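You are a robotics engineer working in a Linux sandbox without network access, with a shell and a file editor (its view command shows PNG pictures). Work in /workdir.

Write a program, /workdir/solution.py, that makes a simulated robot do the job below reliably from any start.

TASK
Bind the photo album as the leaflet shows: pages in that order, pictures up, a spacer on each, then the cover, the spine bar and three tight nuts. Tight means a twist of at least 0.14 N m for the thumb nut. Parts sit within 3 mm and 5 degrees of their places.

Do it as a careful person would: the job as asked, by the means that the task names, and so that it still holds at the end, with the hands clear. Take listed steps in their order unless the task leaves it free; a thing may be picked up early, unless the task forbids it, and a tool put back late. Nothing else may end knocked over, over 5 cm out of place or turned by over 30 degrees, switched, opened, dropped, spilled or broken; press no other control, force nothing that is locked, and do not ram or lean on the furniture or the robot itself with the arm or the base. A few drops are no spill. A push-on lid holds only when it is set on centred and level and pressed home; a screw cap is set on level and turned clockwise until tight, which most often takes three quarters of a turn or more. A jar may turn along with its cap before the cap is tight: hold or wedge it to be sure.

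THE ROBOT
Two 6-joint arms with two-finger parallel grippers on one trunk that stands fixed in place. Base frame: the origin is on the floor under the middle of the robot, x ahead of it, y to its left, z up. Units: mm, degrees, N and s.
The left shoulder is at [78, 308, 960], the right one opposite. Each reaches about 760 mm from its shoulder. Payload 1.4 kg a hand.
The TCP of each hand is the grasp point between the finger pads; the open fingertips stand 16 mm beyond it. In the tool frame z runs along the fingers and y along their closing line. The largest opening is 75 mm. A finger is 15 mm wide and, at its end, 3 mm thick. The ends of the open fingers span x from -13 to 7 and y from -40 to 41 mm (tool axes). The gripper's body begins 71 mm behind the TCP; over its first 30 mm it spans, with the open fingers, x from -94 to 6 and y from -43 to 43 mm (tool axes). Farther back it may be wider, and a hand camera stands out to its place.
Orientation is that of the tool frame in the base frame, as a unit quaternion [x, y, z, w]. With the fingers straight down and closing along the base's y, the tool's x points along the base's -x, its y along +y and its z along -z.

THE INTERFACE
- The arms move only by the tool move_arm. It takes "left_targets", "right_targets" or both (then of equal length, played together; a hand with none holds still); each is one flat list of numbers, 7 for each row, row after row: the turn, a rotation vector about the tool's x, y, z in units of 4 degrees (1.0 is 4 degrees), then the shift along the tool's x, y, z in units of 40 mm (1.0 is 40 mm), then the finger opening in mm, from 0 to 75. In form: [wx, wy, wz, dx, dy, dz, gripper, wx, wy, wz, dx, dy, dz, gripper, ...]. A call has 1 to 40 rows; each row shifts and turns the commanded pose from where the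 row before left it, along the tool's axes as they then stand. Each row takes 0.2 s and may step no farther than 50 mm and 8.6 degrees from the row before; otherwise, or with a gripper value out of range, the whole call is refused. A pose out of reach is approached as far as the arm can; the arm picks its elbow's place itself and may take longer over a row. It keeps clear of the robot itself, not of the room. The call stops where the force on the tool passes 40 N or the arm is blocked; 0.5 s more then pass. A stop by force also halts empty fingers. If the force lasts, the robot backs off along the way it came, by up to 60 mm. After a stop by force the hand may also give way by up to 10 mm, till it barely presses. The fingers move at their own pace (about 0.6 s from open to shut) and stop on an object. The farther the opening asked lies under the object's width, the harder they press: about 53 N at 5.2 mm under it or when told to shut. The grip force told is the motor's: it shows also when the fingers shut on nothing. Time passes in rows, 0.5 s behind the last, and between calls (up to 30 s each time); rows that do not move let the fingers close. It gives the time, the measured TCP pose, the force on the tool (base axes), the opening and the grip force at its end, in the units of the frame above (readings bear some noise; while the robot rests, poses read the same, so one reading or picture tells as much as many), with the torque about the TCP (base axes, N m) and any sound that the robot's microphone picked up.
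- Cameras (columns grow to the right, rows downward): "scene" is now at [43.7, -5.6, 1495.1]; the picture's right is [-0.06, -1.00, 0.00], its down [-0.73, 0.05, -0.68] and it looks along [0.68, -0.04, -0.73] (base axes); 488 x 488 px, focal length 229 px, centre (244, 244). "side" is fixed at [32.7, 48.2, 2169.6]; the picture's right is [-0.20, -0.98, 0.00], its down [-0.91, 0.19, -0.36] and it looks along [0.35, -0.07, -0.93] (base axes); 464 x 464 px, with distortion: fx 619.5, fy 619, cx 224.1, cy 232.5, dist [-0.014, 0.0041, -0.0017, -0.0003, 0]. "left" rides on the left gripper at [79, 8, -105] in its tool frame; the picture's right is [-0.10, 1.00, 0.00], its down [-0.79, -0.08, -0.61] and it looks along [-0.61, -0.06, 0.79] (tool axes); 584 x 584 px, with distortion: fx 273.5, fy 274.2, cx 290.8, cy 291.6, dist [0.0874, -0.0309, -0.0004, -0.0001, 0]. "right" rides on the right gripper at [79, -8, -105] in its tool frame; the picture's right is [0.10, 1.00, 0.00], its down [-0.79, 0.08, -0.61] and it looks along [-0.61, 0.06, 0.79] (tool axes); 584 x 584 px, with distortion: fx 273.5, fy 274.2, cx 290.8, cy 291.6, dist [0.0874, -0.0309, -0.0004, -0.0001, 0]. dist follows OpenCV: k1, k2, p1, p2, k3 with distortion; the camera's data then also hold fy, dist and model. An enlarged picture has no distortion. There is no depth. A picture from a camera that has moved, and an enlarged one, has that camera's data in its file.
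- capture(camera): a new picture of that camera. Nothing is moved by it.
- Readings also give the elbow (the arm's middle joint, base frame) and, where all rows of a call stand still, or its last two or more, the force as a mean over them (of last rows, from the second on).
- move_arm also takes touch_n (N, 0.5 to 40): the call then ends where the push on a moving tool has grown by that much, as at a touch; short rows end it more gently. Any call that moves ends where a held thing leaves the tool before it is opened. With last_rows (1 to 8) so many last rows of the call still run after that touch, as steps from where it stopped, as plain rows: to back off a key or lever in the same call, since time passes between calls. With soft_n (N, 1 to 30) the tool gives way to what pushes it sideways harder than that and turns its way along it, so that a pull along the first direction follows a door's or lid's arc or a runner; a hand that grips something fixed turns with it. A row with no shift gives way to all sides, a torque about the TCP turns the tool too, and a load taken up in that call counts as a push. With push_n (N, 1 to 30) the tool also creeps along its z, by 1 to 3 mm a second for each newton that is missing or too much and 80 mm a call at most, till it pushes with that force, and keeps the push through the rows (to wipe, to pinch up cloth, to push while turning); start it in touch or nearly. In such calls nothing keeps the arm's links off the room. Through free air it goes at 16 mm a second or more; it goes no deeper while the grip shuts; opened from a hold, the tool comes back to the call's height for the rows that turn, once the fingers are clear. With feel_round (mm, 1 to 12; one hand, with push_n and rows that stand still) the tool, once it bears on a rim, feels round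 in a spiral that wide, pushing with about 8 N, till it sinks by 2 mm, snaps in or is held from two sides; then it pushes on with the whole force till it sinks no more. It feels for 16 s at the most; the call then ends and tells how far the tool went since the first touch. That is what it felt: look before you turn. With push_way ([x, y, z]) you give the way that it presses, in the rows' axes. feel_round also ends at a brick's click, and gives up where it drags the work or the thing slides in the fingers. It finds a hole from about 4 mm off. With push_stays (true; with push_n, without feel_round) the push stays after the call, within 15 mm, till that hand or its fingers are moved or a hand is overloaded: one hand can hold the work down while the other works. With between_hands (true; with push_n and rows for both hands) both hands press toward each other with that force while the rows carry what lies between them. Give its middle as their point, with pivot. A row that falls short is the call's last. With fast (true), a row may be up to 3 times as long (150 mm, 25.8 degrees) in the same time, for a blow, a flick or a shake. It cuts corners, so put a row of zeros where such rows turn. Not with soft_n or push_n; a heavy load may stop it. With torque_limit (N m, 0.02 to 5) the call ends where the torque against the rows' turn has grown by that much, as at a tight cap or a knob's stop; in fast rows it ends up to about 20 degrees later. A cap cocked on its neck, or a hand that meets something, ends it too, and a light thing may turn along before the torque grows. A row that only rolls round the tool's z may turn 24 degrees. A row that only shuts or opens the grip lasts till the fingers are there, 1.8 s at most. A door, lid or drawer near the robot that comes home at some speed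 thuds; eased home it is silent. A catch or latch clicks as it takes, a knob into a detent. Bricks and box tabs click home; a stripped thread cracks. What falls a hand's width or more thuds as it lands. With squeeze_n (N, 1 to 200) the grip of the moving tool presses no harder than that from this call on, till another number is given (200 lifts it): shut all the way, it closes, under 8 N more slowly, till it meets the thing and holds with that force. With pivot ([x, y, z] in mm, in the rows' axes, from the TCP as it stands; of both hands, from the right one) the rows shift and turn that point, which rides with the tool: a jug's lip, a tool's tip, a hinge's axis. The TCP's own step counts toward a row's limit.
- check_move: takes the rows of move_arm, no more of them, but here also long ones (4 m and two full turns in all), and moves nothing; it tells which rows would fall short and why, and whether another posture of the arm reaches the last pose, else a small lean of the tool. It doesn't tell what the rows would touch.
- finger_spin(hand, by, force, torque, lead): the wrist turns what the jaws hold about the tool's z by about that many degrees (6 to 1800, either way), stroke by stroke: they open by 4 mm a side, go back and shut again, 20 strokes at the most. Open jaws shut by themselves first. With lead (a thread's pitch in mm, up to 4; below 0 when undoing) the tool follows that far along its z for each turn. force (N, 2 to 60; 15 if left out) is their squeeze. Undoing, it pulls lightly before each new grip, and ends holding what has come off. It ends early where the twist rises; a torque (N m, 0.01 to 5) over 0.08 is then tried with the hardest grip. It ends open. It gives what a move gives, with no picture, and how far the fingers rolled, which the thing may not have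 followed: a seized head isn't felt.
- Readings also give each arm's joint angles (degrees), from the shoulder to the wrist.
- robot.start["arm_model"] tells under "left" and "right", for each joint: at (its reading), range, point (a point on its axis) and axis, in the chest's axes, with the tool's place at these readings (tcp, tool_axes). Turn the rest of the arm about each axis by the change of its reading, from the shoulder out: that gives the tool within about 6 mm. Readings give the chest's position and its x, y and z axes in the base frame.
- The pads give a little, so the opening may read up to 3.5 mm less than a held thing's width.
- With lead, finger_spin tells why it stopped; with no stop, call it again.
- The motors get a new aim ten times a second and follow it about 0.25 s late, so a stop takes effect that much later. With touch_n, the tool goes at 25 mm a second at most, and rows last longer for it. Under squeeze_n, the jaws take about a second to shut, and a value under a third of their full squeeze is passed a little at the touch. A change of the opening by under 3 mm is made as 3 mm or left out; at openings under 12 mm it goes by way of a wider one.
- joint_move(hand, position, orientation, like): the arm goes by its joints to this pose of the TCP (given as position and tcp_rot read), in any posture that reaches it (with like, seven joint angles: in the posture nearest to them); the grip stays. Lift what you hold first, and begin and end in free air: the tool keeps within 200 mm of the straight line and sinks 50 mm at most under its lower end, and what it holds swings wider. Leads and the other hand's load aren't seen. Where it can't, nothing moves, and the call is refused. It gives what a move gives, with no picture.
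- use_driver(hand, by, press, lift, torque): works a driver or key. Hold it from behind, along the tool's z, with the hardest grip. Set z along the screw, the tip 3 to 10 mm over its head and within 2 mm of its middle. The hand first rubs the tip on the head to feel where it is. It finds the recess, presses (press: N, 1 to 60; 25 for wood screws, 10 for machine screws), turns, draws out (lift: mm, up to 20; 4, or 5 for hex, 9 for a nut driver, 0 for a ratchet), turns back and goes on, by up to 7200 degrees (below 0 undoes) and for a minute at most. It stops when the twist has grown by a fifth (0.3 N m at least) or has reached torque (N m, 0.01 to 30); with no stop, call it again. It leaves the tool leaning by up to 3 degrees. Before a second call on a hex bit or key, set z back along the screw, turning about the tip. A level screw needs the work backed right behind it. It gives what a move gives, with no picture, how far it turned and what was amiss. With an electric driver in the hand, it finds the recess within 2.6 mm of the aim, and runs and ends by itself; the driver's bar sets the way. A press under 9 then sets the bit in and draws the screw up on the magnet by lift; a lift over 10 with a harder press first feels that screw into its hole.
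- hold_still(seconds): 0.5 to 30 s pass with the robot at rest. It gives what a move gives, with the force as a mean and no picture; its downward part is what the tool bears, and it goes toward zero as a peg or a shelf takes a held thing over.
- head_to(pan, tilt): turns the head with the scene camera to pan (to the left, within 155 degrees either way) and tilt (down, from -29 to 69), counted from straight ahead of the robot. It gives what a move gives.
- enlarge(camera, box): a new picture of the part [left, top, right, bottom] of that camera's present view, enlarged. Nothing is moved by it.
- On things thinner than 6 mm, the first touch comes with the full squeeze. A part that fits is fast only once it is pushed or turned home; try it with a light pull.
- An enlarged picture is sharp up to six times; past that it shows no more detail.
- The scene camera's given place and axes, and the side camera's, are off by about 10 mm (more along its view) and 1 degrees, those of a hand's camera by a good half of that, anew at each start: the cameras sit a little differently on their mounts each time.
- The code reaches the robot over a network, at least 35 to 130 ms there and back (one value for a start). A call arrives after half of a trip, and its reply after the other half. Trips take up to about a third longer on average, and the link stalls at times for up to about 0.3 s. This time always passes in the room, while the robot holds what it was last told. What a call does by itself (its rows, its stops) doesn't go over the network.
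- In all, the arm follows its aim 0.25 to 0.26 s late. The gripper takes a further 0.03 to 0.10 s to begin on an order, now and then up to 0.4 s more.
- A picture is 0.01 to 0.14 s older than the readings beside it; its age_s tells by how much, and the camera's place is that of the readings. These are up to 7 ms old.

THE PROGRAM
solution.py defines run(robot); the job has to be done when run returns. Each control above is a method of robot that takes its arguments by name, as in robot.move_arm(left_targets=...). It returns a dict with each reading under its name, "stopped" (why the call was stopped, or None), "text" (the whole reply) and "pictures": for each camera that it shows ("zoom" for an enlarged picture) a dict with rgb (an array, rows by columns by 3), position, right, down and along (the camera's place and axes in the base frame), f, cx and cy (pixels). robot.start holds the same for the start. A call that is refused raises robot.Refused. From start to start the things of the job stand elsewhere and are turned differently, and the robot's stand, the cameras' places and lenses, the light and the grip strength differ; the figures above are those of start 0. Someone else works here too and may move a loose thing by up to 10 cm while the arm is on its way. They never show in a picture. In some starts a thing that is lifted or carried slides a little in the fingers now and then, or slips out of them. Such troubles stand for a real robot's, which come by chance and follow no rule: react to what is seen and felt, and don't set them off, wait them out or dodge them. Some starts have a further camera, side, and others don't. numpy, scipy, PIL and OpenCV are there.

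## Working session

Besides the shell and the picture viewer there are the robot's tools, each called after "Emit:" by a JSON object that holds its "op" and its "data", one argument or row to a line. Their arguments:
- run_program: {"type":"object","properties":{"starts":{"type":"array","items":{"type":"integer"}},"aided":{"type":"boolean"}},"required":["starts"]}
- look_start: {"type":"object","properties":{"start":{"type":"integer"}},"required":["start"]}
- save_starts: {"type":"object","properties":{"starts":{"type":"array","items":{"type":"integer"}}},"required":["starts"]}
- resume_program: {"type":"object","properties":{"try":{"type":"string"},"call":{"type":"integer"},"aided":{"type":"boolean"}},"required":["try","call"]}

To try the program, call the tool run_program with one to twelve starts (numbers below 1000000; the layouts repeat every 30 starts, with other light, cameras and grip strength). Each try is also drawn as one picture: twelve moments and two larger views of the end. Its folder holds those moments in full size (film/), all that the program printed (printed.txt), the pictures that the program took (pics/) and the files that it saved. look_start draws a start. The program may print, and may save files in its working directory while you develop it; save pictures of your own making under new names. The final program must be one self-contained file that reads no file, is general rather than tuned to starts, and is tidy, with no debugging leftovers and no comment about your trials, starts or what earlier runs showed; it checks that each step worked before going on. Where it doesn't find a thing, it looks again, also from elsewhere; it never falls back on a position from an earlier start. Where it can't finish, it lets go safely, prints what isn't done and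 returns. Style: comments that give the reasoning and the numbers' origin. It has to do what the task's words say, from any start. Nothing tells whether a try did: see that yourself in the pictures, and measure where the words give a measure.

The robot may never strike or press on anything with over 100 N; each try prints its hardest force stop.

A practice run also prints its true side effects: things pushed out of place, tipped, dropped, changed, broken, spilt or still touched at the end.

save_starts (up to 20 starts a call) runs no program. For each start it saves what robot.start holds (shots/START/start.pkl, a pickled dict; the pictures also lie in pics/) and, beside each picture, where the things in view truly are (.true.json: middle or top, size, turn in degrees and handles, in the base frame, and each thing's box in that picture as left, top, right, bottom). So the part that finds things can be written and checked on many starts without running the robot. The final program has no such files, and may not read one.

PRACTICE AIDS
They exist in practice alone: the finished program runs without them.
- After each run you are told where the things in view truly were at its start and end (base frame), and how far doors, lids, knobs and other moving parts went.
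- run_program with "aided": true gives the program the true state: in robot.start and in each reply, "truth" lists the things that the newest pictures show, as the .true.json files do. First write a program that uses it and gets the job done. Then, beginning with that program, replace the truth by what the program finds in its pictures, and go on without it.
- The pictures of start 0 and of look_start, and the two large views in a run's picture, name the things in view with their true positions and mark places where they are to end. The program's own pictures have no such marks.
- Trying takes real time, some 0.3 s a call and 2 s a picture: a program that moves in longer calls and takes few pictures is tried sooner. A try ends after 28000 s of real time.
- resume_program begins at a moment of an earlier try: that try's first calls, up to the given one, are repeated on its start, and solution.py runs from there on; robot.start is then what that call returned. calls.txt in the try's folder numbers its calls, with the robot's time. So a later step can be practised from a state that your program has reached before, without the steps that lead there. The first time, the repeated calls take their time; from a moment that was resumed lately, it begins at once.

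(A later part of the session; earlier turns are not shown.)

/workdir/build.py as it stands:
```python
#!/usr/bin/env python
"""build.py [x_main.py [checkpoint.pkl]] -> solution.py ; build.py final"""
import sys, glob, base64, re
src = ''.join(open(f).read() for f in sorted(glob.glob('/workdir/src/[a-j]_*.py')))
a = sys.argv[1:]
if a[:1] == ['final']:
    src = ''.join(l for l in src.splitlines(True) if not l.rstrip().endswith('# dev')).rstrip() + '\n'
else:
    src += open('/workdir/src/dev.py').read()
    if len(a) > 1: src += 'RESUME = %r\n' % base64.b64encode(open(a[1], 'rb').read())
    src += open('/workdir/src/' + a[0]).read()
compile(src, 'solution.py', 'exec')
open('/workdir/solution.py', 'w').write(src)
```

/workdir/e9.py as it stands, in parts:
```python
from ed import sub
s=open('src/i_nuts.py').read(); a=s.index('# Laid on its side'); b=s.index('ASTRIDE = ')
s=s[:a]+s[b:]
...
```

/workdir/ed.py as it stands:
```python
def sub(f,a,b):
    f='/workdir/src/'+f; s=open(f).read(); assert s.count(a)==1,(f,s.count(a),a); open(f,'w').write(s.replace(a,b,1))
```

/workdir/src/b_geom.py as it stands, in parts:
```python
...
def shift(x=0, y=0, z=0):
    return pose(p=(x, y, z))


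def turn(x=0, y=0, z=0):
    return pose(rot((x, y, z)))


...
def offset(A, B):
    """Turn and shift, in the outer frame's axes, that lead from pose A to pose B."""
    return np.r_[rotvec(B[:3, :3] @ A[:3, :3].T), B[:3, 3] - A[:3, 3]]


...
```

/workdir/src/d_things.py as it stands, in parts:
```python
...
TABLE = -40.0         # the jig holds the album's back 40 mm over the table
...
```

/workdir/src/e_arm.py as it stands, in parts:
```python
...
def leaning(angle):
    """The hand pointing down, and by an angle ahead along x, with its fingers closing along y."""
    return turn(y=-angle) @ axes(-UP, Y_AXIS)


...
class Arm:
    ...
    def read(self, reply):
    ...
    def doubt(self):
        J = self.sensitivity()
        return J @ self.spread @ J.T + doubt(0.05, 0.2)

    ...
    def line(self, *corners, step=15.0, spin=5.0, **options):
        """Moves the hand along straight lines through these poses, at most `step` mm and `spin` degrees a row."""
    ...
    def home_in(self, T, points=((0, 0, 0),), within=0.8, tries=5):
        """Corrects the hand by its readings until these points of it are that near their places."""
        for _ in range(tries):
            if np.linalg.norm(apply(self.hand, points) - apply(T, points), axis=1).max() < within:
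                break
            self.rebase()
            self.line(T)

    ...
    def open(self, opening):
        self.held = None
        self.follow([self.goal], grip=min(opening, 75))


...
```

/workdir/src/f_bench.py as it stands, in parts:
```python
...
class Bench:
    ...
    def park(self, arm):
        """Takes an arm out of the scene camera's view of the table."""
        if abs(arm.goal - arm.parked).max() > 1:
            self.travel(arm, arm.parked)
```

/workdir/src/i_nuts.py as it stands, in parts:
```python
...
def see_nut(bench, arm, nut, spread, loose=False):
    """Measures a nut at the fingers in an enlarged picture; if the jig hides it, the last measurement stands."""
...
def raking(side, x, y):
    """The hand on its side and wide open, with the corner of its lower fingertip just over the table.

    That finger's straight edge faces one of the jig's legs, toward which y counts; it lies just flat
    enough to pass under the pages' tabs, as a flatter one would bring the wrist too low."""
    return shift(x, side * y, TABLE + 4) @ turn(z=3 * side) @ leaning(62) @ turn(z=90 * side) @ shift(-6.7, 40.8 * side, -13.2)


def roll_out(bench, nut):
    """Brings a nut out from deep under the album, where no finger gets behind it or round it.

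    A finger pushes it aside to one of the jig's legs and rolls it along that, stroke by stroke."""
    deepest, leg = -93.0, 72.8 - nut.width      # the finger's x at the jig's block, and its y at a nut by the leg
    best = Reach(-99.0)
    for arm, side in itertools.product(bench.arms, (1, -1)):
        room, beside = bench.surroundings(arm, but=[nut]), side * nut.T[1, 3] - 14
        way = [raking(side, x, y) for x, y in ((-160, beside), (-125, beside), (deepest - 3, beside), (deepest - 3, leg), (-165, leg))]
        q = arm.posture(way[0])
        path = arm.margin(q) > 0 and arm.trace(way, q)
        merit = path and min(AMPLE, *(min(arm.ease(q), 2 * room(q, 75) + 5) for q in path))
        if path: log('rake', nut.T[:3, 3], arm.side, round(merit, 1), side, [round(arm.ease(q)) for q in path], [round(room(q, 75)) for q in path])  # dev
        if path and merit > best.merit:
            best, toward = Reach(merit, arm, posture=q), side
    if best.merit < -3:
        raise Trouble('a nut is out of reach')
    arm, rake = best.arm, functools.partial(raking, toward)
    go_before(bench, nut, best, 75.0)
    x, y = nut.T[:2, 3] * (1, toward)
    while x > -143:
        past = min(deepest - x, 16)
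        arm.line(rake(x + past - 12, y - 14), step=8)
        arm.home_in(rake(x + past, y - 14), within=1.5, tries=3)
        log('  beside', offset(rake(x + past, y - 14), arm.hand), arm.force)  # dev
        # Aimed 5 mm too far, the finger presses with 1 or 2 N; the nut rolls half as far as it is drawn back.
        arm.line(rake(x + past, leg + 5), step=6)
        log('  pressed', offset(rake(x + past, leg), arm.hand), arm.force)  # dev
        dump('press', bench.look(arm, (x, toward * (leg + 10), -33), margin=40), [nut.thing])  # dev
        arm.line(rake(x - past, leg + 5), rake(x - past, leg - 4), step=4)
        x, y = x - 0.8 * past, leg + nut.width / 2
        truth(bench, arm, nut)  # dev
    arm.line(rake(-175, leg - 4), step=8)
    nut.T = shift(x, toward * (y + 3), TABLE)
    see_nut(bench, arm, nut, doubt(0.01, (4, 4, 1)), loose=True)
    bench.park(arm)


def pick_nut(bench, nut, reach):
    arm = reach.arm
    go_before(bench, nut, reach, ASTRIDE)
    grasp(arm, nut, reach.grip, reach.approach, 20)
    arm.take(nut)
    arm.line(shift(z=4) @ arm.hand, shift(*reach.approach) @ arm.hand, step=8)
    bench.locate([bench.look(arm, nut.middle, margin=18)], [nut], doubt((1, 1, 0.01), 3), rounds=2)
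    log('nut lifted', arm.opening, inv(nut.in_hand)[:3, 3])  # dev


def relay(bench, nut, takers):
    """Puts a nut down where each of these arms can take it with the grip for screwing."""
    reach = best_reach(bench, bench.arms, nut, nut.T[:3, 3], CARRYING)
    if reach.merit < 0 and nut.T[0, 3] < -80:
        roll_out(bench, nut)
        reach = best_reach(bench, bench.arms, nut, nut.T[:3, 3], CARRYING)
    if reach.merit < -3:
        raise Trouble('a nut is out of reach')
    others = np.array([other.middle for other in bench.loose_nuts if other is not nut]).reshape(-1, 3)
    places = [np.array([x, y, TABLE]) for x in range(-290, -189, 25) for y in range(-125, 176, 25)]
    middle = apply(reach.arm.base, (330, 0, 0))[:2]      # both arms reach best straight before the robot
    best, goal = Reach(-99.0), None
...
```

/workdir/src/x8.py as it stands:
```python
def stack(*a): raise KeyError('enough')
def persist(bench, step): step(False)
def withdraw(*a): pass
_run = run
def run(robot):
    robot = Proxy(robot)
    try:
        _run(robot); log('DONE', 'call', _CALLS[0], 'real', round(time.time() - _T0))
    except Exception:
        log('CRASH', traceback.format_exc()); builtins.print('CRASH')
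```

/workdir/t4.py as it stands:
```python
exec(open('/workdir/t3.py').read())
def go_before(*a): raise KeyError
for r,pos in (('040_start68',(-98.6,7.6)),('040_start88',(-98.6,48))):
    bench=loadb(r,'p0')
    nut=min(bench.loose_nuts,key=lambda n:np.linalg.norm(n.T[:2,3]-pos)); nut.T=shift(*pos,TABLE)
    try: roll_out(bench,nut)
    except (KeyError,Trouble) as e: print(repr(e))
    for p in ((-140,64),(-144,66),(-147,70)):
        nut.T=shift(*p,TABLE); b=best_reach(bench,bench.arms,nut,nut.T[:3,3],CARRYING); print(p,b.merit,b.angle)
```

```bash
cd /workdir && python - <<'EOF'
from ed import sub
sub('i_nuts.py','@ turn(z=3 * side) @ leaning(62)','@ leaning(58)')
sub('i_nuts.py','side * nut.T[1, 3] - 14','side * nut.T[1, 3] - 13')
sub('i_nuts.py','rake(x + past - 12, y - 14)','rake(x + past - 12, y - 13)')
sub('i_nuts.py','arm.home_in(rake(x + past, y - 14)','arm.home_in(rake(x + past, y - 13)')
sub('i_nuts.py','offset(rake(x + past, y - 14)','offset(rake(x + past, y - 13)')
sub('i_nuts.py','rake(-175, leg - 4)','rake(-165, leg - 4)')
EOF
python t4.py && python build.py x8.py && python chk.py
```

```text
rake [-98.6   7.6 -40. ] left 4.1 1 [7, 23, 23, 26, 4] [3, 3, 1, 3, 3]
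rake [-98.6   7.6 -40. ] right -160.5 -1 [6, 21, 20, 25, 4] [-74, -83, -63, -73, -47]
KeyError()
(-140, 64) 8.0 30
(-144, 66) 8.0 15
(-147, 70) 8.0 15
rake [-98.6  48.  -40. ] left 8.0 1 [28, 28, 27, 27, 25] [3, 3, 3, 3, 3]
rake [-98.6  48.  -40. ] left -23.2 -1 [14, 18, 19, 8, 2] [3, -8, -14, 3, -6]
KeyError()
(-140, 64) 8.0 45
(-144, 66) 8.0 15
(-147, 70) 8.0 0
UNDEFINED RESUME in restore
unused ['os', 'restore']
unused methods ['persistent_id', 'persistent_load']
longest [(275, 1972), (154, 1980), (149, 1982), (139, 1987), (138, 1227)]
```

Emit:
{"op": "run_program", "data": {
  "starts": [68,88],
  "aided": true
}}

```text
start 68: the program ran to its end; ended at 185 s after 123 calls; force stops 0; side effects: none; picture: runs/041_start68/film.png
truly, at the start (base frame, mm): purple album page middle [420.0, -245.0, 824.0], turned 90.0 degrees; spacer strip middle [430.0, 173.0, 756.0], turned -90.0 degrees; blue album page middle [420.0, -347.0, 824.0], turned 90.0 degrees; spacer strip middle [430.0, 217.0, 756.0], turned -90.0 degrees; green album page middle [420.0, -177.0, 824.0], turned 90.0 degrees; spacer strip middle [430.0, 261.0, 756.0], turned -90.0 degrees; yellow album page middle [420.0, -313.0, 824.0], turned 90.0 degrees; spacer strip middle [430.0, 305.0, 756.0], turned -90.0 degrees; orange album page middle [420.0, -381.0, 824.0], turned 90.0 degrees; spacer strip middle [430.0, 349.0, 756.0], turned -90.0 degrees; red album page middle [420.0, -211.0, 824.0], turned 90.0 degrees; spacer strip middle [430.0, 393.0, 756.0], turned -90.0 degrees; album front cover middle [420.0, -280.0, 818.0], turned 90.0 degrees; spine bar middle [430.0, 437.0, 758.0], turned -90.0 degrees; thumb nut middle [296.0, 311.0, 747.0], turned 70.0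 degrees; thumb nut middle [248.0, 252.0, 747.0], turned 44.0 degrees
truly, at the end (base frame, mm): purple album page middle [420.0, -245.0, 824.0], turned 90.0 degrees; spacer strip middle [430.0, 173.0, 756.0], turned -90.0 degrees; blue album page middle [420.0, -347.0, 824.0], turned 90.0 degrees; spacer strip middle [430.0, 217.0, 756.0], turned -90.0 degrees; green album page middle [420.0, -177.0, 824.0], turned 90.0 degrees; spacer strip middle [430.0, 261.0, 756.0], turned -90.0 degrees; yellow album page middle [420.0, -313.0, 824.0], turned 90.0 degrees; spacer strip middle [430.0, 305.0, 756.0], turned -90.0 degrees; orange album page middle [420.0, -381.0, 824.0], turned 90.0 degrees; spacer strip middle [430.0, 349.0, 756.0], turned -90.0 degrees; red album page middle [420.0, -211.0, 824.0], turned 90.0 degrees; spacer strip middle [430.0, 393.0, 756.0], turned -90.0 degrees; album front cover middle [420.0, -280.0, 818.0], turned 90.0 degrees; spine bar middle [430.0, 437.0, 758.0], turned -90.0 degrees; thumb nut middle [296.0, 311.0, 747.0], turned 70.0 degrees; thumb nut middle [304.0, 9.0, 747.0], turned 59.0 degrees
CRASH

start 88: the program ran to its end; ended at 178 s after 127 calls; force stops 0; side effects: none; picture: runs/041_start88/film.png
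truly, at the start (base frame, mm): purple album page middle [520.0, -145.0, 824.0], turned 90.0 degrees; spacer strip middle [530.0, 273.0, 756.0], turned -90.0 degrees; blue album page middle [520.0, -247.0, 824.0], turned 90.0 degrees; spacer strip middle [530.0, 317.0, 756.0], turned -90.0 degrees; green album page middle [520.0, -77.0, 824.0], turned 90.0 degrees; spacer strip middle [530.0, 361.0, 756.0], turned -90.0 degrees; yellow album page middle [520.0, -213.0, 824.0], turned 90.0 degrees; spacer strip middle [530.0, 405.0, 756.0], turned -90.0 degrees; orange album page middle [520.0, -281.0, 824.0], turned 90.0 degrees; spacer strip middle [530.0, 449.0, 756.0], turned -90.0 degrees; red album page middle [520.0, -111.0, 824.0], turned 90.0 degrees; spacer strip middle [530.0, 493.0, 756.0], turned -90.0 degrees; album front cover middle [520.0, -180.0, 818.0], turned 90.0 degrees; spine bar middle [530.0, 537.0, 758.0], turned -90.0 degrees; thumb nut middle [426.0, 627.0, 747.0], turned -85.0 degrees; thumb nut middle [417.0, 56.0, 747.0], turned -145.0 degrees
truly, at the end (base frame, mm): purple album page middle [520.0, -145.0, 824.0], turned 90.0 degrees; spacer strip middle [530.0, 273.0, 756.0], turned -90.0 degrees; blue album page middle [520.0, -247.0, 824.0], turned 90.0 degrees; spacer strip middle [530.0, 317.0, 756.0], turned -90.0 degrees; green album page middle [520.0, -77.0, 824.0], turned 90.0 degrees; spacer strip middle [530.0, 361.0, 756.0], turned -90.0 degrees; yellow album page middle [520.0, -213.0, 824.0], turned 90.0 degrees; spacer strip middle [530.0, 405.0, 756.0], turned -90.0 degrees; orange album page middle [520.0, -281.0, 824.0], turned 90.0 degrees; spacer strip middle [530.0, 449.0, 756.0], turned -90.0 degrees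; red album page middle [520.0, -111.0, 824.0], turned 90.0 degrees; spacer strip middle [530.0, 493.0, 756.0], turned -90.0 degrees; album front cover middle [520.0, -180.0, 818.0], turned 90.0 degrees; spine bar middle [530.0, 537.0, 758.0], turned -90.0 degrees; thumb nut middle [330.0, 8.0, 747.0], turned -69.0 degrees; thumb nut middle [426.0, 627.0, 747.0], turned -85.0 degrees
CRASH
```

```bash
cd /workdir && ./lg 041_start68 | sed -n '/^NUTS/,/CHECKPOINT p0/p' | cut -c1-200; ./lg 041_start88 | sed -n '/^NUTS/,/CHECKPOINT p0/p' | cut -c1-200
```

```text
NUTS [array([-197.67,  299.42,  -40.  ]), array([-245.58,  240.89,  -40.  ]), array([-98.19,   7.49, -39.99])]
rake [-98.19   7.49 -39.99] left 4.8 1 [8, 23, 22, 26, 5] [3, 3, 1, 3, 3]
rake [-98.19   7.49 -39.99] right -12.2 -1 [6, 21, 20, 25, 4] [3, 3, -9, 3, 3]
  fix left 0.62 [ 0.49 -0.13  0.69  2.55  1.71  1.1 ] [0.09 0.07 0.12 0.2  0.26 0.19] #48
  locate nut [0.58] [-0.01  0.01  0.   -1.14  0.31  0.47] [0.29 0.29 0.01 1.04 0.49 0.82] #49
  beside [-0.14  0.13 -0.03 -0.01  0.93  0.15] [-1.7  1.7  2. ]
  pressed [-0.42 -0.14 -0.37 -0.58  1.77  0.14] [ 0.5 -2.2 -1.6] #50
  TRUTH [([296.0, 311.0, 747.0], 70.0, 0), ([391.0, 73.0, 747.0], 16.0, 0)]
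  beside [ 0.19  0.39  0.05 -0.14 -0.35 -1.  ] [-0.5  0.   3.1]
  pressed [-0.71  0.34 -0.75 -0.67  1.61 -1.52] [ 0.3 -1.2  1.3] #51
  TRUTH [([296.0, 311.0, 747.0], 70.0, 0), ([381.0, 73.0, 747.0], -38.0, 0)]
  beside [-0.18 -0.26 -0.   -0.47 -0.03  0.52] [-3.6  3.2  4. ]
  pressed [-0.96 -0.4  -0.56 -0.77  1.44 -0.27] [ 0.7 -3.5 -1.3] #52
  TRUTH [([296.0, 311.0, 747.0], 70.0, 0), ([366.0, 73.0, 747.0], -128.0, 0)]
  beside [ 0.05 -0.17  0.24 -0.81  0.7  -0.19] [-2.1  0.4  1.6]
  pressed [-0.68 -0.23 -0.33 -1.42  1.69 -0.89] [ 0.4 -3.2 -0.1] #53
  TRUTH [([296.0, 311.0, 747.0], 70.0, 0), ([350.0, 76.0, 747.0], 161.0, 0)]
  beside [-0.04 -0.24 -0.13  0.25  0.65  1.32] [-2.1  0.6  1. ]
  pressed [-0.13  0.17 -0.27 -0.45  3.84 -0.8 ] [-0.2 -3.1 -2.5] #54
  TRUTH [([296.0, 311.0, 747.0], 70.0, 0), ([348.0, 79.0, 747.0], 147.0, 0)]
  locate nut [0.6] [0.   0.   0.   6.19 2.25 0.34] [0.01 0.01 0.01 0.49 0.3  0.51] #55
relay [-145.7    68.25  -39.66] left 8.0 15 0 [ 0.  0. 45.] -> [-190.    0.  -40.] 8.0 -75
  fix left 0.66 [ 0.04  0.24 -0.07 -0.76 -0.38 -0.09] [0.07 0.07 0.12 0.42 0.3  0.2 ] #56
  locate nut [0.62] [-0.01  0.04  0.   -0.27  0.02  0.24] [0.29 0.28 0.01 0.79 0.2  0.5 ] #57
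at grasp [-0.13  0.23  0.11 -0.13 -0.66 -0.34] [-0.1 -0.5  1.6]
shut 18.8 16.1 [-0.1   0.12  0.27 -0.6   0.45 -1.28] [ 1.4 -2.4  0.7]
  locate nut [0.76] [-0.02 -0.16  0.    0.69  0.79 -0.06] [0.57 0.55 0.01 1.01 0.24 0.27] #58
nut lifted 18.8 [-10.04  -0.01  18.44]
  locate nut [0.55] [-0.   -0.    0.    0.09 -1.82 -0.  ] [0.01 0.01 0.01 0.27 0.23 0.1 ] #59
CHECKPOINT p0 call 123 real 241
NUTS [array([-167.12,  515.48,  -40.  ]), array([-176.05,  -53.55,  -40.  ]), array([-98.47,  46.92, -39.98])]
rake [-98.47  46.92 -39.98] left 8.0 1 [28, 28, 27, 27, 25] [3, 3, 3, 3, 3]
rake [-98.47  46.92 -39.98] left -23.2 -1 [15, 18, 19, 8, 2] [3, -8, -14, 3, -6]
  fix left 0.7 [ 0.06 -0.14  0.2   1.11  1.29  1.22] [0.07 0.07 0.06 0.23 0.13 0.22] #51
  locate nut [0.6] [-0.    0.01 -0.   -0.84  0.32  0.3 ] [0.29 0.29 0.01 1.12 0.59 0.94] #52
  beside [ 0.33  0.13  0.07 -0.27 -0.28  0.24] [-2.4  0.7  1.2]
  pressed [-0.45  0.29 -0.81 -0.69  1.14 -1.72] [ 1.6 -3.1 -3.5] #53
  TRUTH [([489.0, 173.0, 747.0], -133.0, 0), ([426.0, 627.0, 747.0], -85.0, 0)]
  beside [0.11 0.14 0.   0.47 0.56 0.4 ] [-1.3  0.6  1.1]
  pressed [-0.34  0.23 -0.62  0.43  1.36 -0.31] [ 1.5 -2.5 -1.4] #54
  TRUTH [([478.0, 173.0, 747.0], 165.0, 0), ([426.0, 627.0, 747.0], -85.0, 0)]
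  beside [ 0.2  -0.07  0.32  0.16 -0.04 -0.05] [-0.8  1.9  1.8]
  pressed [-0.02  0.13 -0.3  -1.04  1.32 -1.35] [-0.6 -1.3  2.2] #55
  TRUTH [([464.0, 173.0, 747.0], 80.0, 0), ([426.0, 627.0, 747.0], -85.0, 0)]
  beside [ 0.09  0.09  0.03  0.7   0.72 -0.51] [-2.6  0.3 -2. ]
  pressed [-0.54 -0.08 -0.47  0.41  1.55 -0.49] [ 2.5 -4.4 -3.8] #56
  TRUTH [([449.0, 177.0, 747.0], 7.0, 0), ([426.0, 627.0, 747.0], -85.0, 0)]
  beside [ 0.05  0.03  0.09  0.19  0.58 -0.25] [-2.7  0.9  1.2]
  pressed [ 0.1   0.25  0.1  -1.02  5.78 -1.49] [ 2.  -2.8 -4.8] #57
  TRUTH [([448.0, 180.0, 747.0], 6.0, 0), ([426.0, 627.0, 747.0], -85.0, 0)]
  FARTHER 0.3594131292425626 0.5838058618457872
  locate nut [0.58] [0.   0.   0.   5.37 4.07 0.99] [0.04 0.04 0.04 0.58 0.36 0.63] #58
relay [-146.48   70.07  -39.01] left 8.0 0 0 [ 0.  0. 45.] -> [-265. -100.  -40.] 8.0 -75
  fix left 0.65 [-0.11  0.15 -0.07 -0.15 -0.11  0.22] [0.08 0.07 0.09 0.29 0.18 0.2 ] #59
  locate nut [0.61] [-0.02  0.05 -0.   -0.3   0.03 -0.08] [0.29 0.28 0.01 0.86 0.11 0.52] #60
at grasp [ 0.13  0.02  0.24 -1.15 -0.29  0.09] [ 0.2 -0.2  0.9]
shut 18.9 16.2 [ 0.04 -0.19  0.33 -1.12 -0.44 -0.41] [-0.1 -0.4  1.7]
  locate nut [0.79] [ 0.08  0.04  0.    0.51 -0.27 -0.46] [0.56 0.53 0.01 1.13 0.17 0.29] #61
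nut lifted 18.9 [-10.38  -0.14  19.68]
  locate nut [0.55] [-0.   -0.    0.    1.67 -2.27  0.  ] [0.01 0.01 0.01 0.3  0.27 0.1 ] #62
CHECKPOINT p0 call 127 real 238
```

```bash
cd /workdir && python - <<'EOF'
s=open('src/i_nuts.py').read()
a=s.index("    x, y = nut.T[:2, 3] * (1, toward)"); b=s.index('def pick_nut(')
s=s[:a]+'''    x, y = nut.T[:2, 3] * (1, toward)
    while x > -143:
        past = min(deepest - x, 16)
        arm.line(rake(x + past - 12, y - 13), step=8)
        arm.home_in(rake(x + past, y - 13), within=1.5, tries=3)
        # Aimed 5 mm too far, the finger presses with 1 or 2 N; the nut rolls half as far as it is drawn back.
        arm.line(rake(x + past, leg + 5), rake(x - past, leg + 5), rake(x - past, leg - 4), step=4)
        x, y = x - 0.8 * past, leg + nut.width / 2
    arm.line(rake(-165, leg - 4), step=8)
    nut.T = shift(-146, toward * 69, TABLE)      # it has rolled round the leg's end
    see_nut(bench, arm, nut, doubt(0.01, (3, 3, 1)), loose=True)
    bench.park(arm)


'''+s[b:]
s=s.replace("if reach.merit < 0 and nut.T[0, 3] < -80:","if reach.merit < 0 and -140 < nut.T[0, 3] < -80 and abs(nut.T[1, 3]) < 70:")
open('src/i_nuts.py','w').write(s)
EOF
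cp -r src src_bak_1700; cat src/a_head.py src/g_survey.py src/j_run.py
```

```text
"""Binds the photo album."""
import contextlib
import functools
import itertools
from typing import NamedTuple

import cv2
import numpy as np
from scipy import ndimage
from scipy.optimize import linear_sum_assignment
from scipy.spatial.distance import cdist
from scipy.spatial.transform import Rotation


# ---------------------------------------------------------------- the survey

def find_jig(bench, pan, tilt):
    """Turns the head and founds the world's frame on the jig; tells whether it was found."""
    bench.robot.head_to(pan=pan, tilt=tilt)
    camera, claimed = bench.cameras['scene'], camera_pose(bench.robot.capture(camera='scene')['pictures']['scene'])
    tiles = [camera.view(claimed, (410, y, 750), 270) for y in (-360, 40, 440)]
    pattern = flat_pattern(((-130, 11.5), (-85.5, 85.5)), ((-137, 20.6), (-94.6, 94.6)))
    # The jig's top is sought on several levels round that of a work table, 780 mm over the floor.
    found = [search(tiles, pattern, z, (250, -350), (750, 350), np.arange(-20, 21, 2.0))[0] for z in range(740, 821, 20)]
    head = inv(max(found, key=lambda item: item[0])[1]) @ claimed
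    view = camera.view(head, JIG.skin())
    fit = align([view], [(JIG, np.eye(4))], (-60, 0, 0), doubt(1.2, (12, 6, 15)), rounds=2)
    log('jig', [round(float(f[0]), 2) for f in found], round(fit.quality, 2))  # dev
    if fit.quality < 0.55:
        return False
    bench.head = inv(fit.move) @ head
    # The robot stands level as the jig does; only the camera's claimed place and heading are used.
    base = pose(p=bench.head[:3, 3]) @ turn(z=heading(bench.head @ inv(claimed))) @ pose(p=-claimed[:3, 3])
    for arm in bench.arms:
        arm.base = base
    bench.fixtures = {name: Part(name, shape, T) for name, shape, T in (
        ('jig', JIG, np.eye(4)), ('room', ROOM, np.eye(4)), ('trunk', TRUNK, base))}
    return True


def table_views(bench):
    return [bench.look(points=apply(bench.left.base, (410, y, 750)), margin=270) for y in (-360, 40, 440)]


def tint(view, points):
    """The mean colour of a view at these points, on a logarithmic scale."""
    return np.median(sample(view.log, view.px(points)), axis=0)


def strip_poses(tiles, levels, low, high, headings):
    """The poses of the upper faces of all that looks like a strip on these levels, the most like one first."""
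    def pierced(T):      # the gaps between the strips have their outline too, but no holes
        view = max(tiles, key=lambda view: -abs(view.px(T[:3, 3]) - view.size / 2).max())
        holes = apply(T, POSTS)
        return np.linalg.norm(tint(view, holes) - tint(view, np.vstack([holes + d * T[:3, 1] for d in (-8, 8)])))

    pattern, poses = flat_pattern(((-11, 11), (-85, 85))), []
    found = [item for z in levels for item in search(tiles, pattern, z, low, high, headings)[:30]]
    for _, T in sorted(found, key=lambda item: -item[0] * min(pierced(item[1]), 0.5)):
        if all(gap(T, other)[0] > 30 for other in poses):
            poses.append(T)
    return poses


def find_strips(bench, tiles):
    """The six spacers and the spine bar on their rails, or None."""
    poses = strip_poses(tiles, [RAILS + 3], (-300, 100), (150, 650), np.arange(-120, -59, 2.0))[:7]
    strips = [Part('spacer', SPACER, T @ shift(z=-3)) for T in sorted(poses, key=lambda T: T[1, 3])]
    view = bench.look(points=np.vstack([strip.skin for strip in strips]))
    # Brass is far poorer in blue than the spacers' card.
    bar = max(strips, key=lambda strip: tint(view, apply(strip.T, POSTS / 2 + (5, 0, 3))) @ (1, 0, -1))
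    bar.name, bar.shape = 'spine bar', BAR
    if len(strips) < 7 or min(bench.locate([view], [strip], doubt((0.1, 0.1, 1), (2, 2, 0.2))) for strip in strips) < 0.4:
        return None
    middle = np.mean([strip.middle for strip in strips], 0)
    bench.fixtures['rails'] = Part('rails', STRIP_RACK, shift(*middle[:2]) @ turn(z=heading(bar.T) + 90))
    return strips


def find_sheets(bench, tiles):
    """The seven sheets that stand in their rack, each with the colour of its upper edge, or None."""
    slots = [shift(y=k * SLOT_PITCH) for k in range(-3, 4)]
    comb = flat_pattern(*[((-85, 85), (slot[1, 3] - 2.5, slot[1, 3] + 2.5)) for slot in slots])
    found = search(tiles, comb, PAGE_TOPS, (-300, -600), (150, -100), np.arange(-30, 31, 2.0))
    view = bench.look(points=apply(found[0][1], PAGE_RACK.skin() * (1, 1.3, 1) + (0, 0, 50)), margin=40)
    # The comb fits nearly as well one slot aside, but then one of its sheets is not there.
    racks = []
    for _, T in found[:3]:
        bench.parts = [Part('page', PAGE, T @ slot @ STANDING) for slot in slots]
        bench.locate([view], bench.parts, doubt((0.3, 0.3, 1), (3, 3, 0.5)))
        qualities = [bench.locate([view], [sheet], doubt((1, 0.1, 0.3), (1, 1, 0.2))) for sheet in bench.parts]
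        racks.append((min(qualities), T, bench.parts))
    quality, rack, sheets = max(racks, key=lambda item: item[0])
    if quality < 0.35:
        return None
    bench.fixtures['rack'] = Part('rack', PAGE_RACK, rack)
    for sheet in sheets:
        sheet.colour = tint(view, apply(sheet.T, np.linspace((-126, -80, 5), (-126, 80, 5), 40)))
    cover = min(sheets, key=lambda sheet: sheet.colour.mean())
    cover.name, cover.shape = 'cover', COVER
    log([(s.name, s.colour) for s in sheets])  # dev
    dump('rack', view, [s.thing for s in sheets])  # dev
    return sheets


def find_nuts(bench, tiles):
    """All that looks like a nut on the table, the most like one first."""
    X = level(TABLE + 10, (-334, -600), (150, 620), 2.0)
    image, shown = redraw(tiles, X)
    shown &= ~ndimage.binary_dilation([hidden(row, tiles[0].eye, tiles[0].screens, tiles[0].balls) for row in X])
    # In green less blue, wood lies 0.5 over the table and brass, even in the shade, 0.7 to 1.5.
    yellow = image @ (0, 1, -1)
    brass = np.clip((yellow - np.median(yellow[shown])) / 0.4 - 1, 0, 1) * shown
    score = ndimage.gaussian_filter(brass, 2.5) - 2 * ndimage.gaussian_filter(brass, 10)
    peaks = np.argwhere((score == ndimage.maximum_filter(score, 9)) & (score > 0.15))
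    log('nuts', [(X[tuple(p)][:2], round(score[tuple(p)], 2)) for p in sorted(peaks, key=lambda p: -score[tuple(p)])])  # dev
    return [Part('nut', NUT, shift(*X[i, j, :2], TABLE)) for i, j in sorted(peaks, key=lambda p: -score[tuple(p)])]


def read_leaflet(bench, pages):
    """The pages in the order of the leaflet's steps, or None."""
    def on_panels(*points):
        return PANELS[:, None] + np.c_[points, np.zeros(len(points))]

    drawn, blank = on_panels((25, 40), (50, 48), (75, 38), (50, 22)), on_panels((5, 55), (8, 10), (95, 10), (96, 60))
    view = bench.look(points=[(x, y, z) for x, z in ((40, TABLE), (380, 230)) for y in (-380, 380)], margin=0)
    light = cv2.GaussianBlur(view.log.mean(2), (0, 0), 1.5)
    # The leaflet stands where each of its twelve drawings is darker than the paper round it.
    places = np.array(list(itertools.product(range(30, 300, 6), range(-250, 251, 6), [TABLE + 2])))
    found = []
    for angle in range(-30, 31, 2):
        dark, bright = (sample(light, view.px(apply(turn(z=angle) @ PROPPED, points) + places[:, None, None]))
                        for points in (drawn, blank))
        score = np.tanh(3 * (bright.min(2) - dark.mean(2))).mean(1)
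        found.append((score.max(), shift(*places[score.argmax()]) @ turn(z=angle) @ PROPPED))
    score, T = max(found, key=lambda item: item[0])
    leaflet = bench.fixtures['leaflet'] = Part('leaflet', LEAFLET, T)
    view = bench.look(points=apply(T, LEAFLET.skin()))
    if score < 0.5 or bench.locate([view], [leaflet], doubt((0.2, 0.5, 1.5), (4, 4, 0.5)), rounds=2) < 0.4:
        return None
    # Steps 2 to 7 each add a page, whose colour shows left and right of its photo.
    rims = on_panels(*np.linspace((17.5, 38), (25, 49.5), 8), *np.linspace((75, 33), (82, 44), 8))
    printed = [tint(view, apply(leaflet.T, rims[k])) - tint(view, apply(leaflet.T, blank[k])) for k in range(1, 7)]

    def hues(colours):      # free of brightness and of the light's own colour
        colours = np.array(colours) - np.mean(colours, axis=0)
        colours -= colours.mean(1, keepdims=True)
        return colours / colours.std()

    misfit = cdist(hues(printed), hues([page.colour for page in pages]))
    steps, order = linear_sum_assignment(misfit ** 2)
    log('leaflet', round(score, 2), leaflet.T[:3, 3], round(heading(leaflet.T)) + 90, order, misfit[steps, order], np.sort(misfit, 1)[:, 1])  # dev
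    return [pages[k] for k in order] if misfit[steps, order].max() < 1 else None


def clear_view(bench):
    """Parks each arm as far aside as the room allows, and gives the views of the table."""
    for arm in bench.arms:
        clearance = bench.surroundings(arm)
        arm.parked = max((aside(swing) for swing in range(45, 19, -5)), key=lambda q: min(clearance(q, 75), 45))
        bench.park(arm)
    return table_views(bench)


def survey(bench):
    """Finds the jig and the parts, and gives these in the order in which they go on the posts."""
    for arm in bench.arms:
        arm.follow([arm.parked])
    for pan, tilt in ((0, 55), (12, 48), (-12, 60)):
        bench.parts = []
        tiles = find_jig(bench, pan, tilt) and clear_view(bench)
        strips = tiles and find_strips(bench, tiles)
        sheets = strips and find_sheets(bench, tiles)
        pages = sheets and read_leaflet(bench, [sheet for sheet in sheets if sheet.shape is PAGE])
        if pages:
            bench.parts = strips + sheets
            spacers = [strip for strip in strips if strip.shape is SPACER]
            last = [part for shape in (COVER, BAR) for part in bench.parts if part.shape is shape]
            return [*itertools.chain(*zip(pages, spacers)), *last]
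    raise Trouble('the jig, the parts or the leaflet cannot be made out')


def seat_camera(bench, arm):
    """Measures by the outline of its own fingers how the camera sits on the hand; tells whether it could."""
    view = bench.look(arm, apply(arm.hand, (0, 0, -10)), margin=55)
    view.T, view.screens, view.balls = arm.mount, [], view.balls[:0]
    fit = align([view], [(finger_shape(arm.opening), np.eye(4))], arm.mount[:3, 3], doubt(0.6, 6), rounds=2)
    log('mount', arm.side, round(fit.quality, 2), offset(arm.mount, inv(fit.move) @ arm.mount))  # dev
    dump('fingers', view, [(finger_shape(arm.opening), fit.move)])  # dev
    if fit.quality > 0.5:
        arm.mount = inv(fit.move) @ arm.mount
    return fit.quality > 0.5


def calibrate(bench, arm):
    """Begins to learn the arm's errors, by looking at the jig from three sides."""
    high = [(35, 30, (-140, 70, 190)), (30, 35, (-110, 70, 200)), (35, 10, (-140, 10, 180))]
    low = [(35, 60, (-60, 110, 130)), (40, 25, (-150, 40, 110)), (40, 40, (-130, 90, 120))]
    seated, fixes = False, 0
    while fixes < 3:
        # Before its first fix the hand may be 40 mm off: it stays high, and the picture is not enlarged.
        viewpoints = low if fixes else high
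        if not viewpoints:
            raise Trouble(f'the {arm.side} camera does not make out its fingers and the jig')
        lean, swing, (x, y, z) = viewpoints.pop(0)
        q = arm.posture(shift(x, y * arm.sign, z) @ turn(z=-swing * arm.sign) @ leaning(lean))
        if arm.margin(q) > 2:
            bench.travel(arm, q)
            seated = seated or seat_camera(bench, arm)
            if seated and (fixes or bench.fix(arm, bench.look(arm), trust=0.15)):
                fixes += bench.fix(arm, bench.look(arm, JIG.skin(), margin=20))
    bench.park(arm)


def spot_nuts(bench, views, arm=None):
    """Adds to the parts what looks like a nut in these views and still does so when it is enlarged."""
    for nut in find_nuts(bench, views)[:6]:
        known = [part for part in bench.parts if part.shape is NUT]
        if len(known) < 3 and all(gap(nut.T, other.T)[0] > 18 for other in known):
            view = bench.look(arm, nut.middle, margin=30)
            if bench.locate([view], [nut], doubt(0.01, (3, 3, 0.1)), rounds=2) > 0.35:
                bench.parts.append(nut)
    return sum(part.shape is NUT for part in bench.parts)


def seek_nuts(bench):
    """Finds the loose nuts anew; the hands look where the head cannot, as under the album."""
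    bench.parts = [part for part in bench.parts if part not in bench.loose_nuts]
    found = spot_nuts(bench, table_views(bench))
    for arm, lean, swing, at in ((bench.left, 35, -20, (-165, 20, 25)), (bench.right, 35, 20, (-165, -20, 25)),
                                 (bench.left, 45, -60, (20, 110, 110))):
        hand = shift(*at) @ turn(z=swing) @ leaning(lean)
        if found < 3 and arm.margin(arm.posture(hand)) > 0:
            bench.travel(arm, hand)
            view = bench.look(arm)
            bench.fix(arm, view)
            found = spot_nuts(bench, [view], arm)
            bench.park(arm)
    log('NUTS', [part.T[:3, 3] for part in bench.parts if part.shape is NUT])  # dev
    if found < 3:
        raise Trouble(f'only {found} of the three nuts can be found')


def seek_part(bench, part):
    """Finds a part anew: a sheet in its slot, a strip anywhere on the rails, on the table or aslant between them."""
    poses = [part.home]
    if part.shape in STRIPS:
        others = np.vstack([apply(other.T, POSTS)[:, :2] for other in bench.parts if other.shape in STRIPS and other is not part])
        found = strip_poses(table_views(bench), [(RAILS + TABLE) / 2 + part.thickness], (-334, -600), (200, 650), np.arange(-180, 0, 2.0))
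        poses = [T @ shift(z=-part.thickness) for T in found if cdist(apply(T, POSTS)[:, :2], others).min(1).max() > 22][:6]
    fits = [(0.0, part.home)]
    for T in poses:
        view = bench.look(points=apply(T, part.shape.skin()), margin=40)
        for slant in (0, -7, 7) if part.shape in STRIPS else (0,):
            part.T = T @ turn(x=slant)
            fits.append((bench.locate([view], [part], doubt((3, 3, 2), (4, 6, 4), T), rounds=3), part.T))
    quality, part.T = max(fits, key=lambda fit: fit[0])
    if quality < 0.55:
        part.T = part.home
        raise Trouble(f'the {part.name} cannot be found where a hand could take it')
# ---------------------------------------------------------------- the job

def back_off(bench, arm):
    """Draws a hand out from among the things: a load straight up, and empty fingers the way they came."""
    if not arm.held:
        arm.open(max(arm.opening, 26 if arm.opening < 10 else ASTRIDE))
    clearance, way = bench.surroundings(arm), UP if arm.held else -arm.hand[:3, 2]
    for _ in range(8):
        farther = shift(*20 * way) @ arm.hand
        if clearance(arm.goal) > 20 or arm.margin(arm.solve(farther)) < 1:
            break
        arm.line(farther, step=8)


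def lay_down(bench, arm):
    """Lays what a hand holds on a free part of the table, as flat as the arm allows."""
    part, clearance = arm.held, bench.surroundings(arm)
    grip = inv(part.in_hand)
    level_axis = unit(np.cross(UP, grip[:3, 2]))
    for tilt, x, y, angle in itertools.product((0, 25, 45), (-240, -290, -190), range(-150, 301, 75), range(-180, 180, 30)):
        T = turn(z=angle) @ turn(*tilt * level_axis)
        T = shift(x, y) @ shift(*-apply(T, part.shape.skin()).mean(0) * (1, 1, 0)) @ T
        lowest = apply(T, np.vstack([part.shape.skin(), apply(grip, (4, 0, 16))]))[:, 2].min()
        hand = shift(z=TABLE + 4 - lowest) @ T @ grip
        q = arm.posture(hand)
        if arm.margin(q) > 3 and clearance(q) > 0 and arm.trace([shift(z=40) @ hand], q):
            bench.travel(arm, arm.solve(shift(z=40) @ hand, q))
            arm.line(shift(z=-4) @ hand, step=8)
            break
    arm.open(arm.opening + 10)
    back_off(bench, arm)


def withdraw(bench, keep=()):
    """After a mishap: draws the hands clear and parks them; a hand with a part of a shape to keep only backs off."""
    for arm in sorted(bench.arms, key=lambda arm: arm.held is not None):
        if arm.held in bench.mounted.values():
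            arm.held = None
        if abs(arm.goal - arm.parked).max() > 1 or arm.held:
            back_off(bench, arm)
        if arm.held and arm.held.shape not in keep:
            lay_down(bench, arm)
        if not arm.held:
            bench.park(arm)


def persist(bench, step):
    """Does step(again); after a mishap the hands draw back and it is taken up again, three times at most."""
    for attempt in range(4):
        try:
            if attempt:
                withdraw(bench, keep=(PAGE, COVER, *STRIPS))
            return step(attempt > 0)
        except Trouble as trouble:
            log('TROUBLE', traceback.format_exc())  # dev
            dump('trouble', bench.look())  # dev
            if attempt == 3:
                raise
            print(f'Trying again: {trouble}.')


def bind(bench, to_do):
    """Does the job, and strikes from the list what is done."""
    order = survey(bench)
    to_do[:1] = [f'{part.name} ({k + 1} of {len(order)} parts)' for k, part in enumerate(order)]
    for arm in bench.arms:
        persist(bench, lambda again: calibrate(bench, arm))
    checkpoint('ready', bench, order)  # dev
    try:
        persist(bench, lambda again: clear_nuts(bench))
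    except Trouble as trouble:
        print(f'Going on, though {trouble}.')
        withdraw(bench)
    checkpoint('p0', bench, order)  # dev
    for part in order:
        log('=== PART', len(bench.stack), part.name, 'clock', bench.left.reply['clock'], 'call', _CALLS[0])  # dev
        persist(bench, functools.partial(stack, bench, part))
        checkpoint('p%d' % len(bench.stack), bench, order)  # dev
        to_do.pop(0)
    bench.fixtures['tabs'] = Part('tabs', TABS, np.eye(4))
    bench.marks = {k: Part('post', POST_END, shift(*post + bench.height * UP)) for k, post in enumerate(POSTS)}
    # As each nut presses the stack together further, all are tried once more at the end.
    for k in (0, 1, 2, 0, 1, 2):
        log('=== NUT', k, 'clock', bench.left.reply['clock'], 'call', _CALLS[0])  # dev
        persist(bench, functools.partial(fasten, bench, k))
        checkpoint('n%d' % (7 - len(to_do)), bench, order)  # dev
        to_do.pop(0)
    verify(bench)  # dev
    dump('end', bench.look(points=JIG.skin(), margin=30), [p.thing for p in bench.mounted.values()])  # dev


def run(robot):
    bench = Bench(robot)
    to_do = ['all parts', *(f'{what} the {which} nut' for what in ('screwing on', 'checking') for which in ('right', 'middle', 'left'))]
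    try:
        bind(bench, to_do)
        print('The album is bound.')
    except (Trouble, robot.Refused) as trouble:
        print(f'Giving up, as {trouble}. Not done: {", ".join(to_do)}.')
        if bench.fixtures:
            with contextlib.suppress(Trouble):
                withdraw(bench)
```

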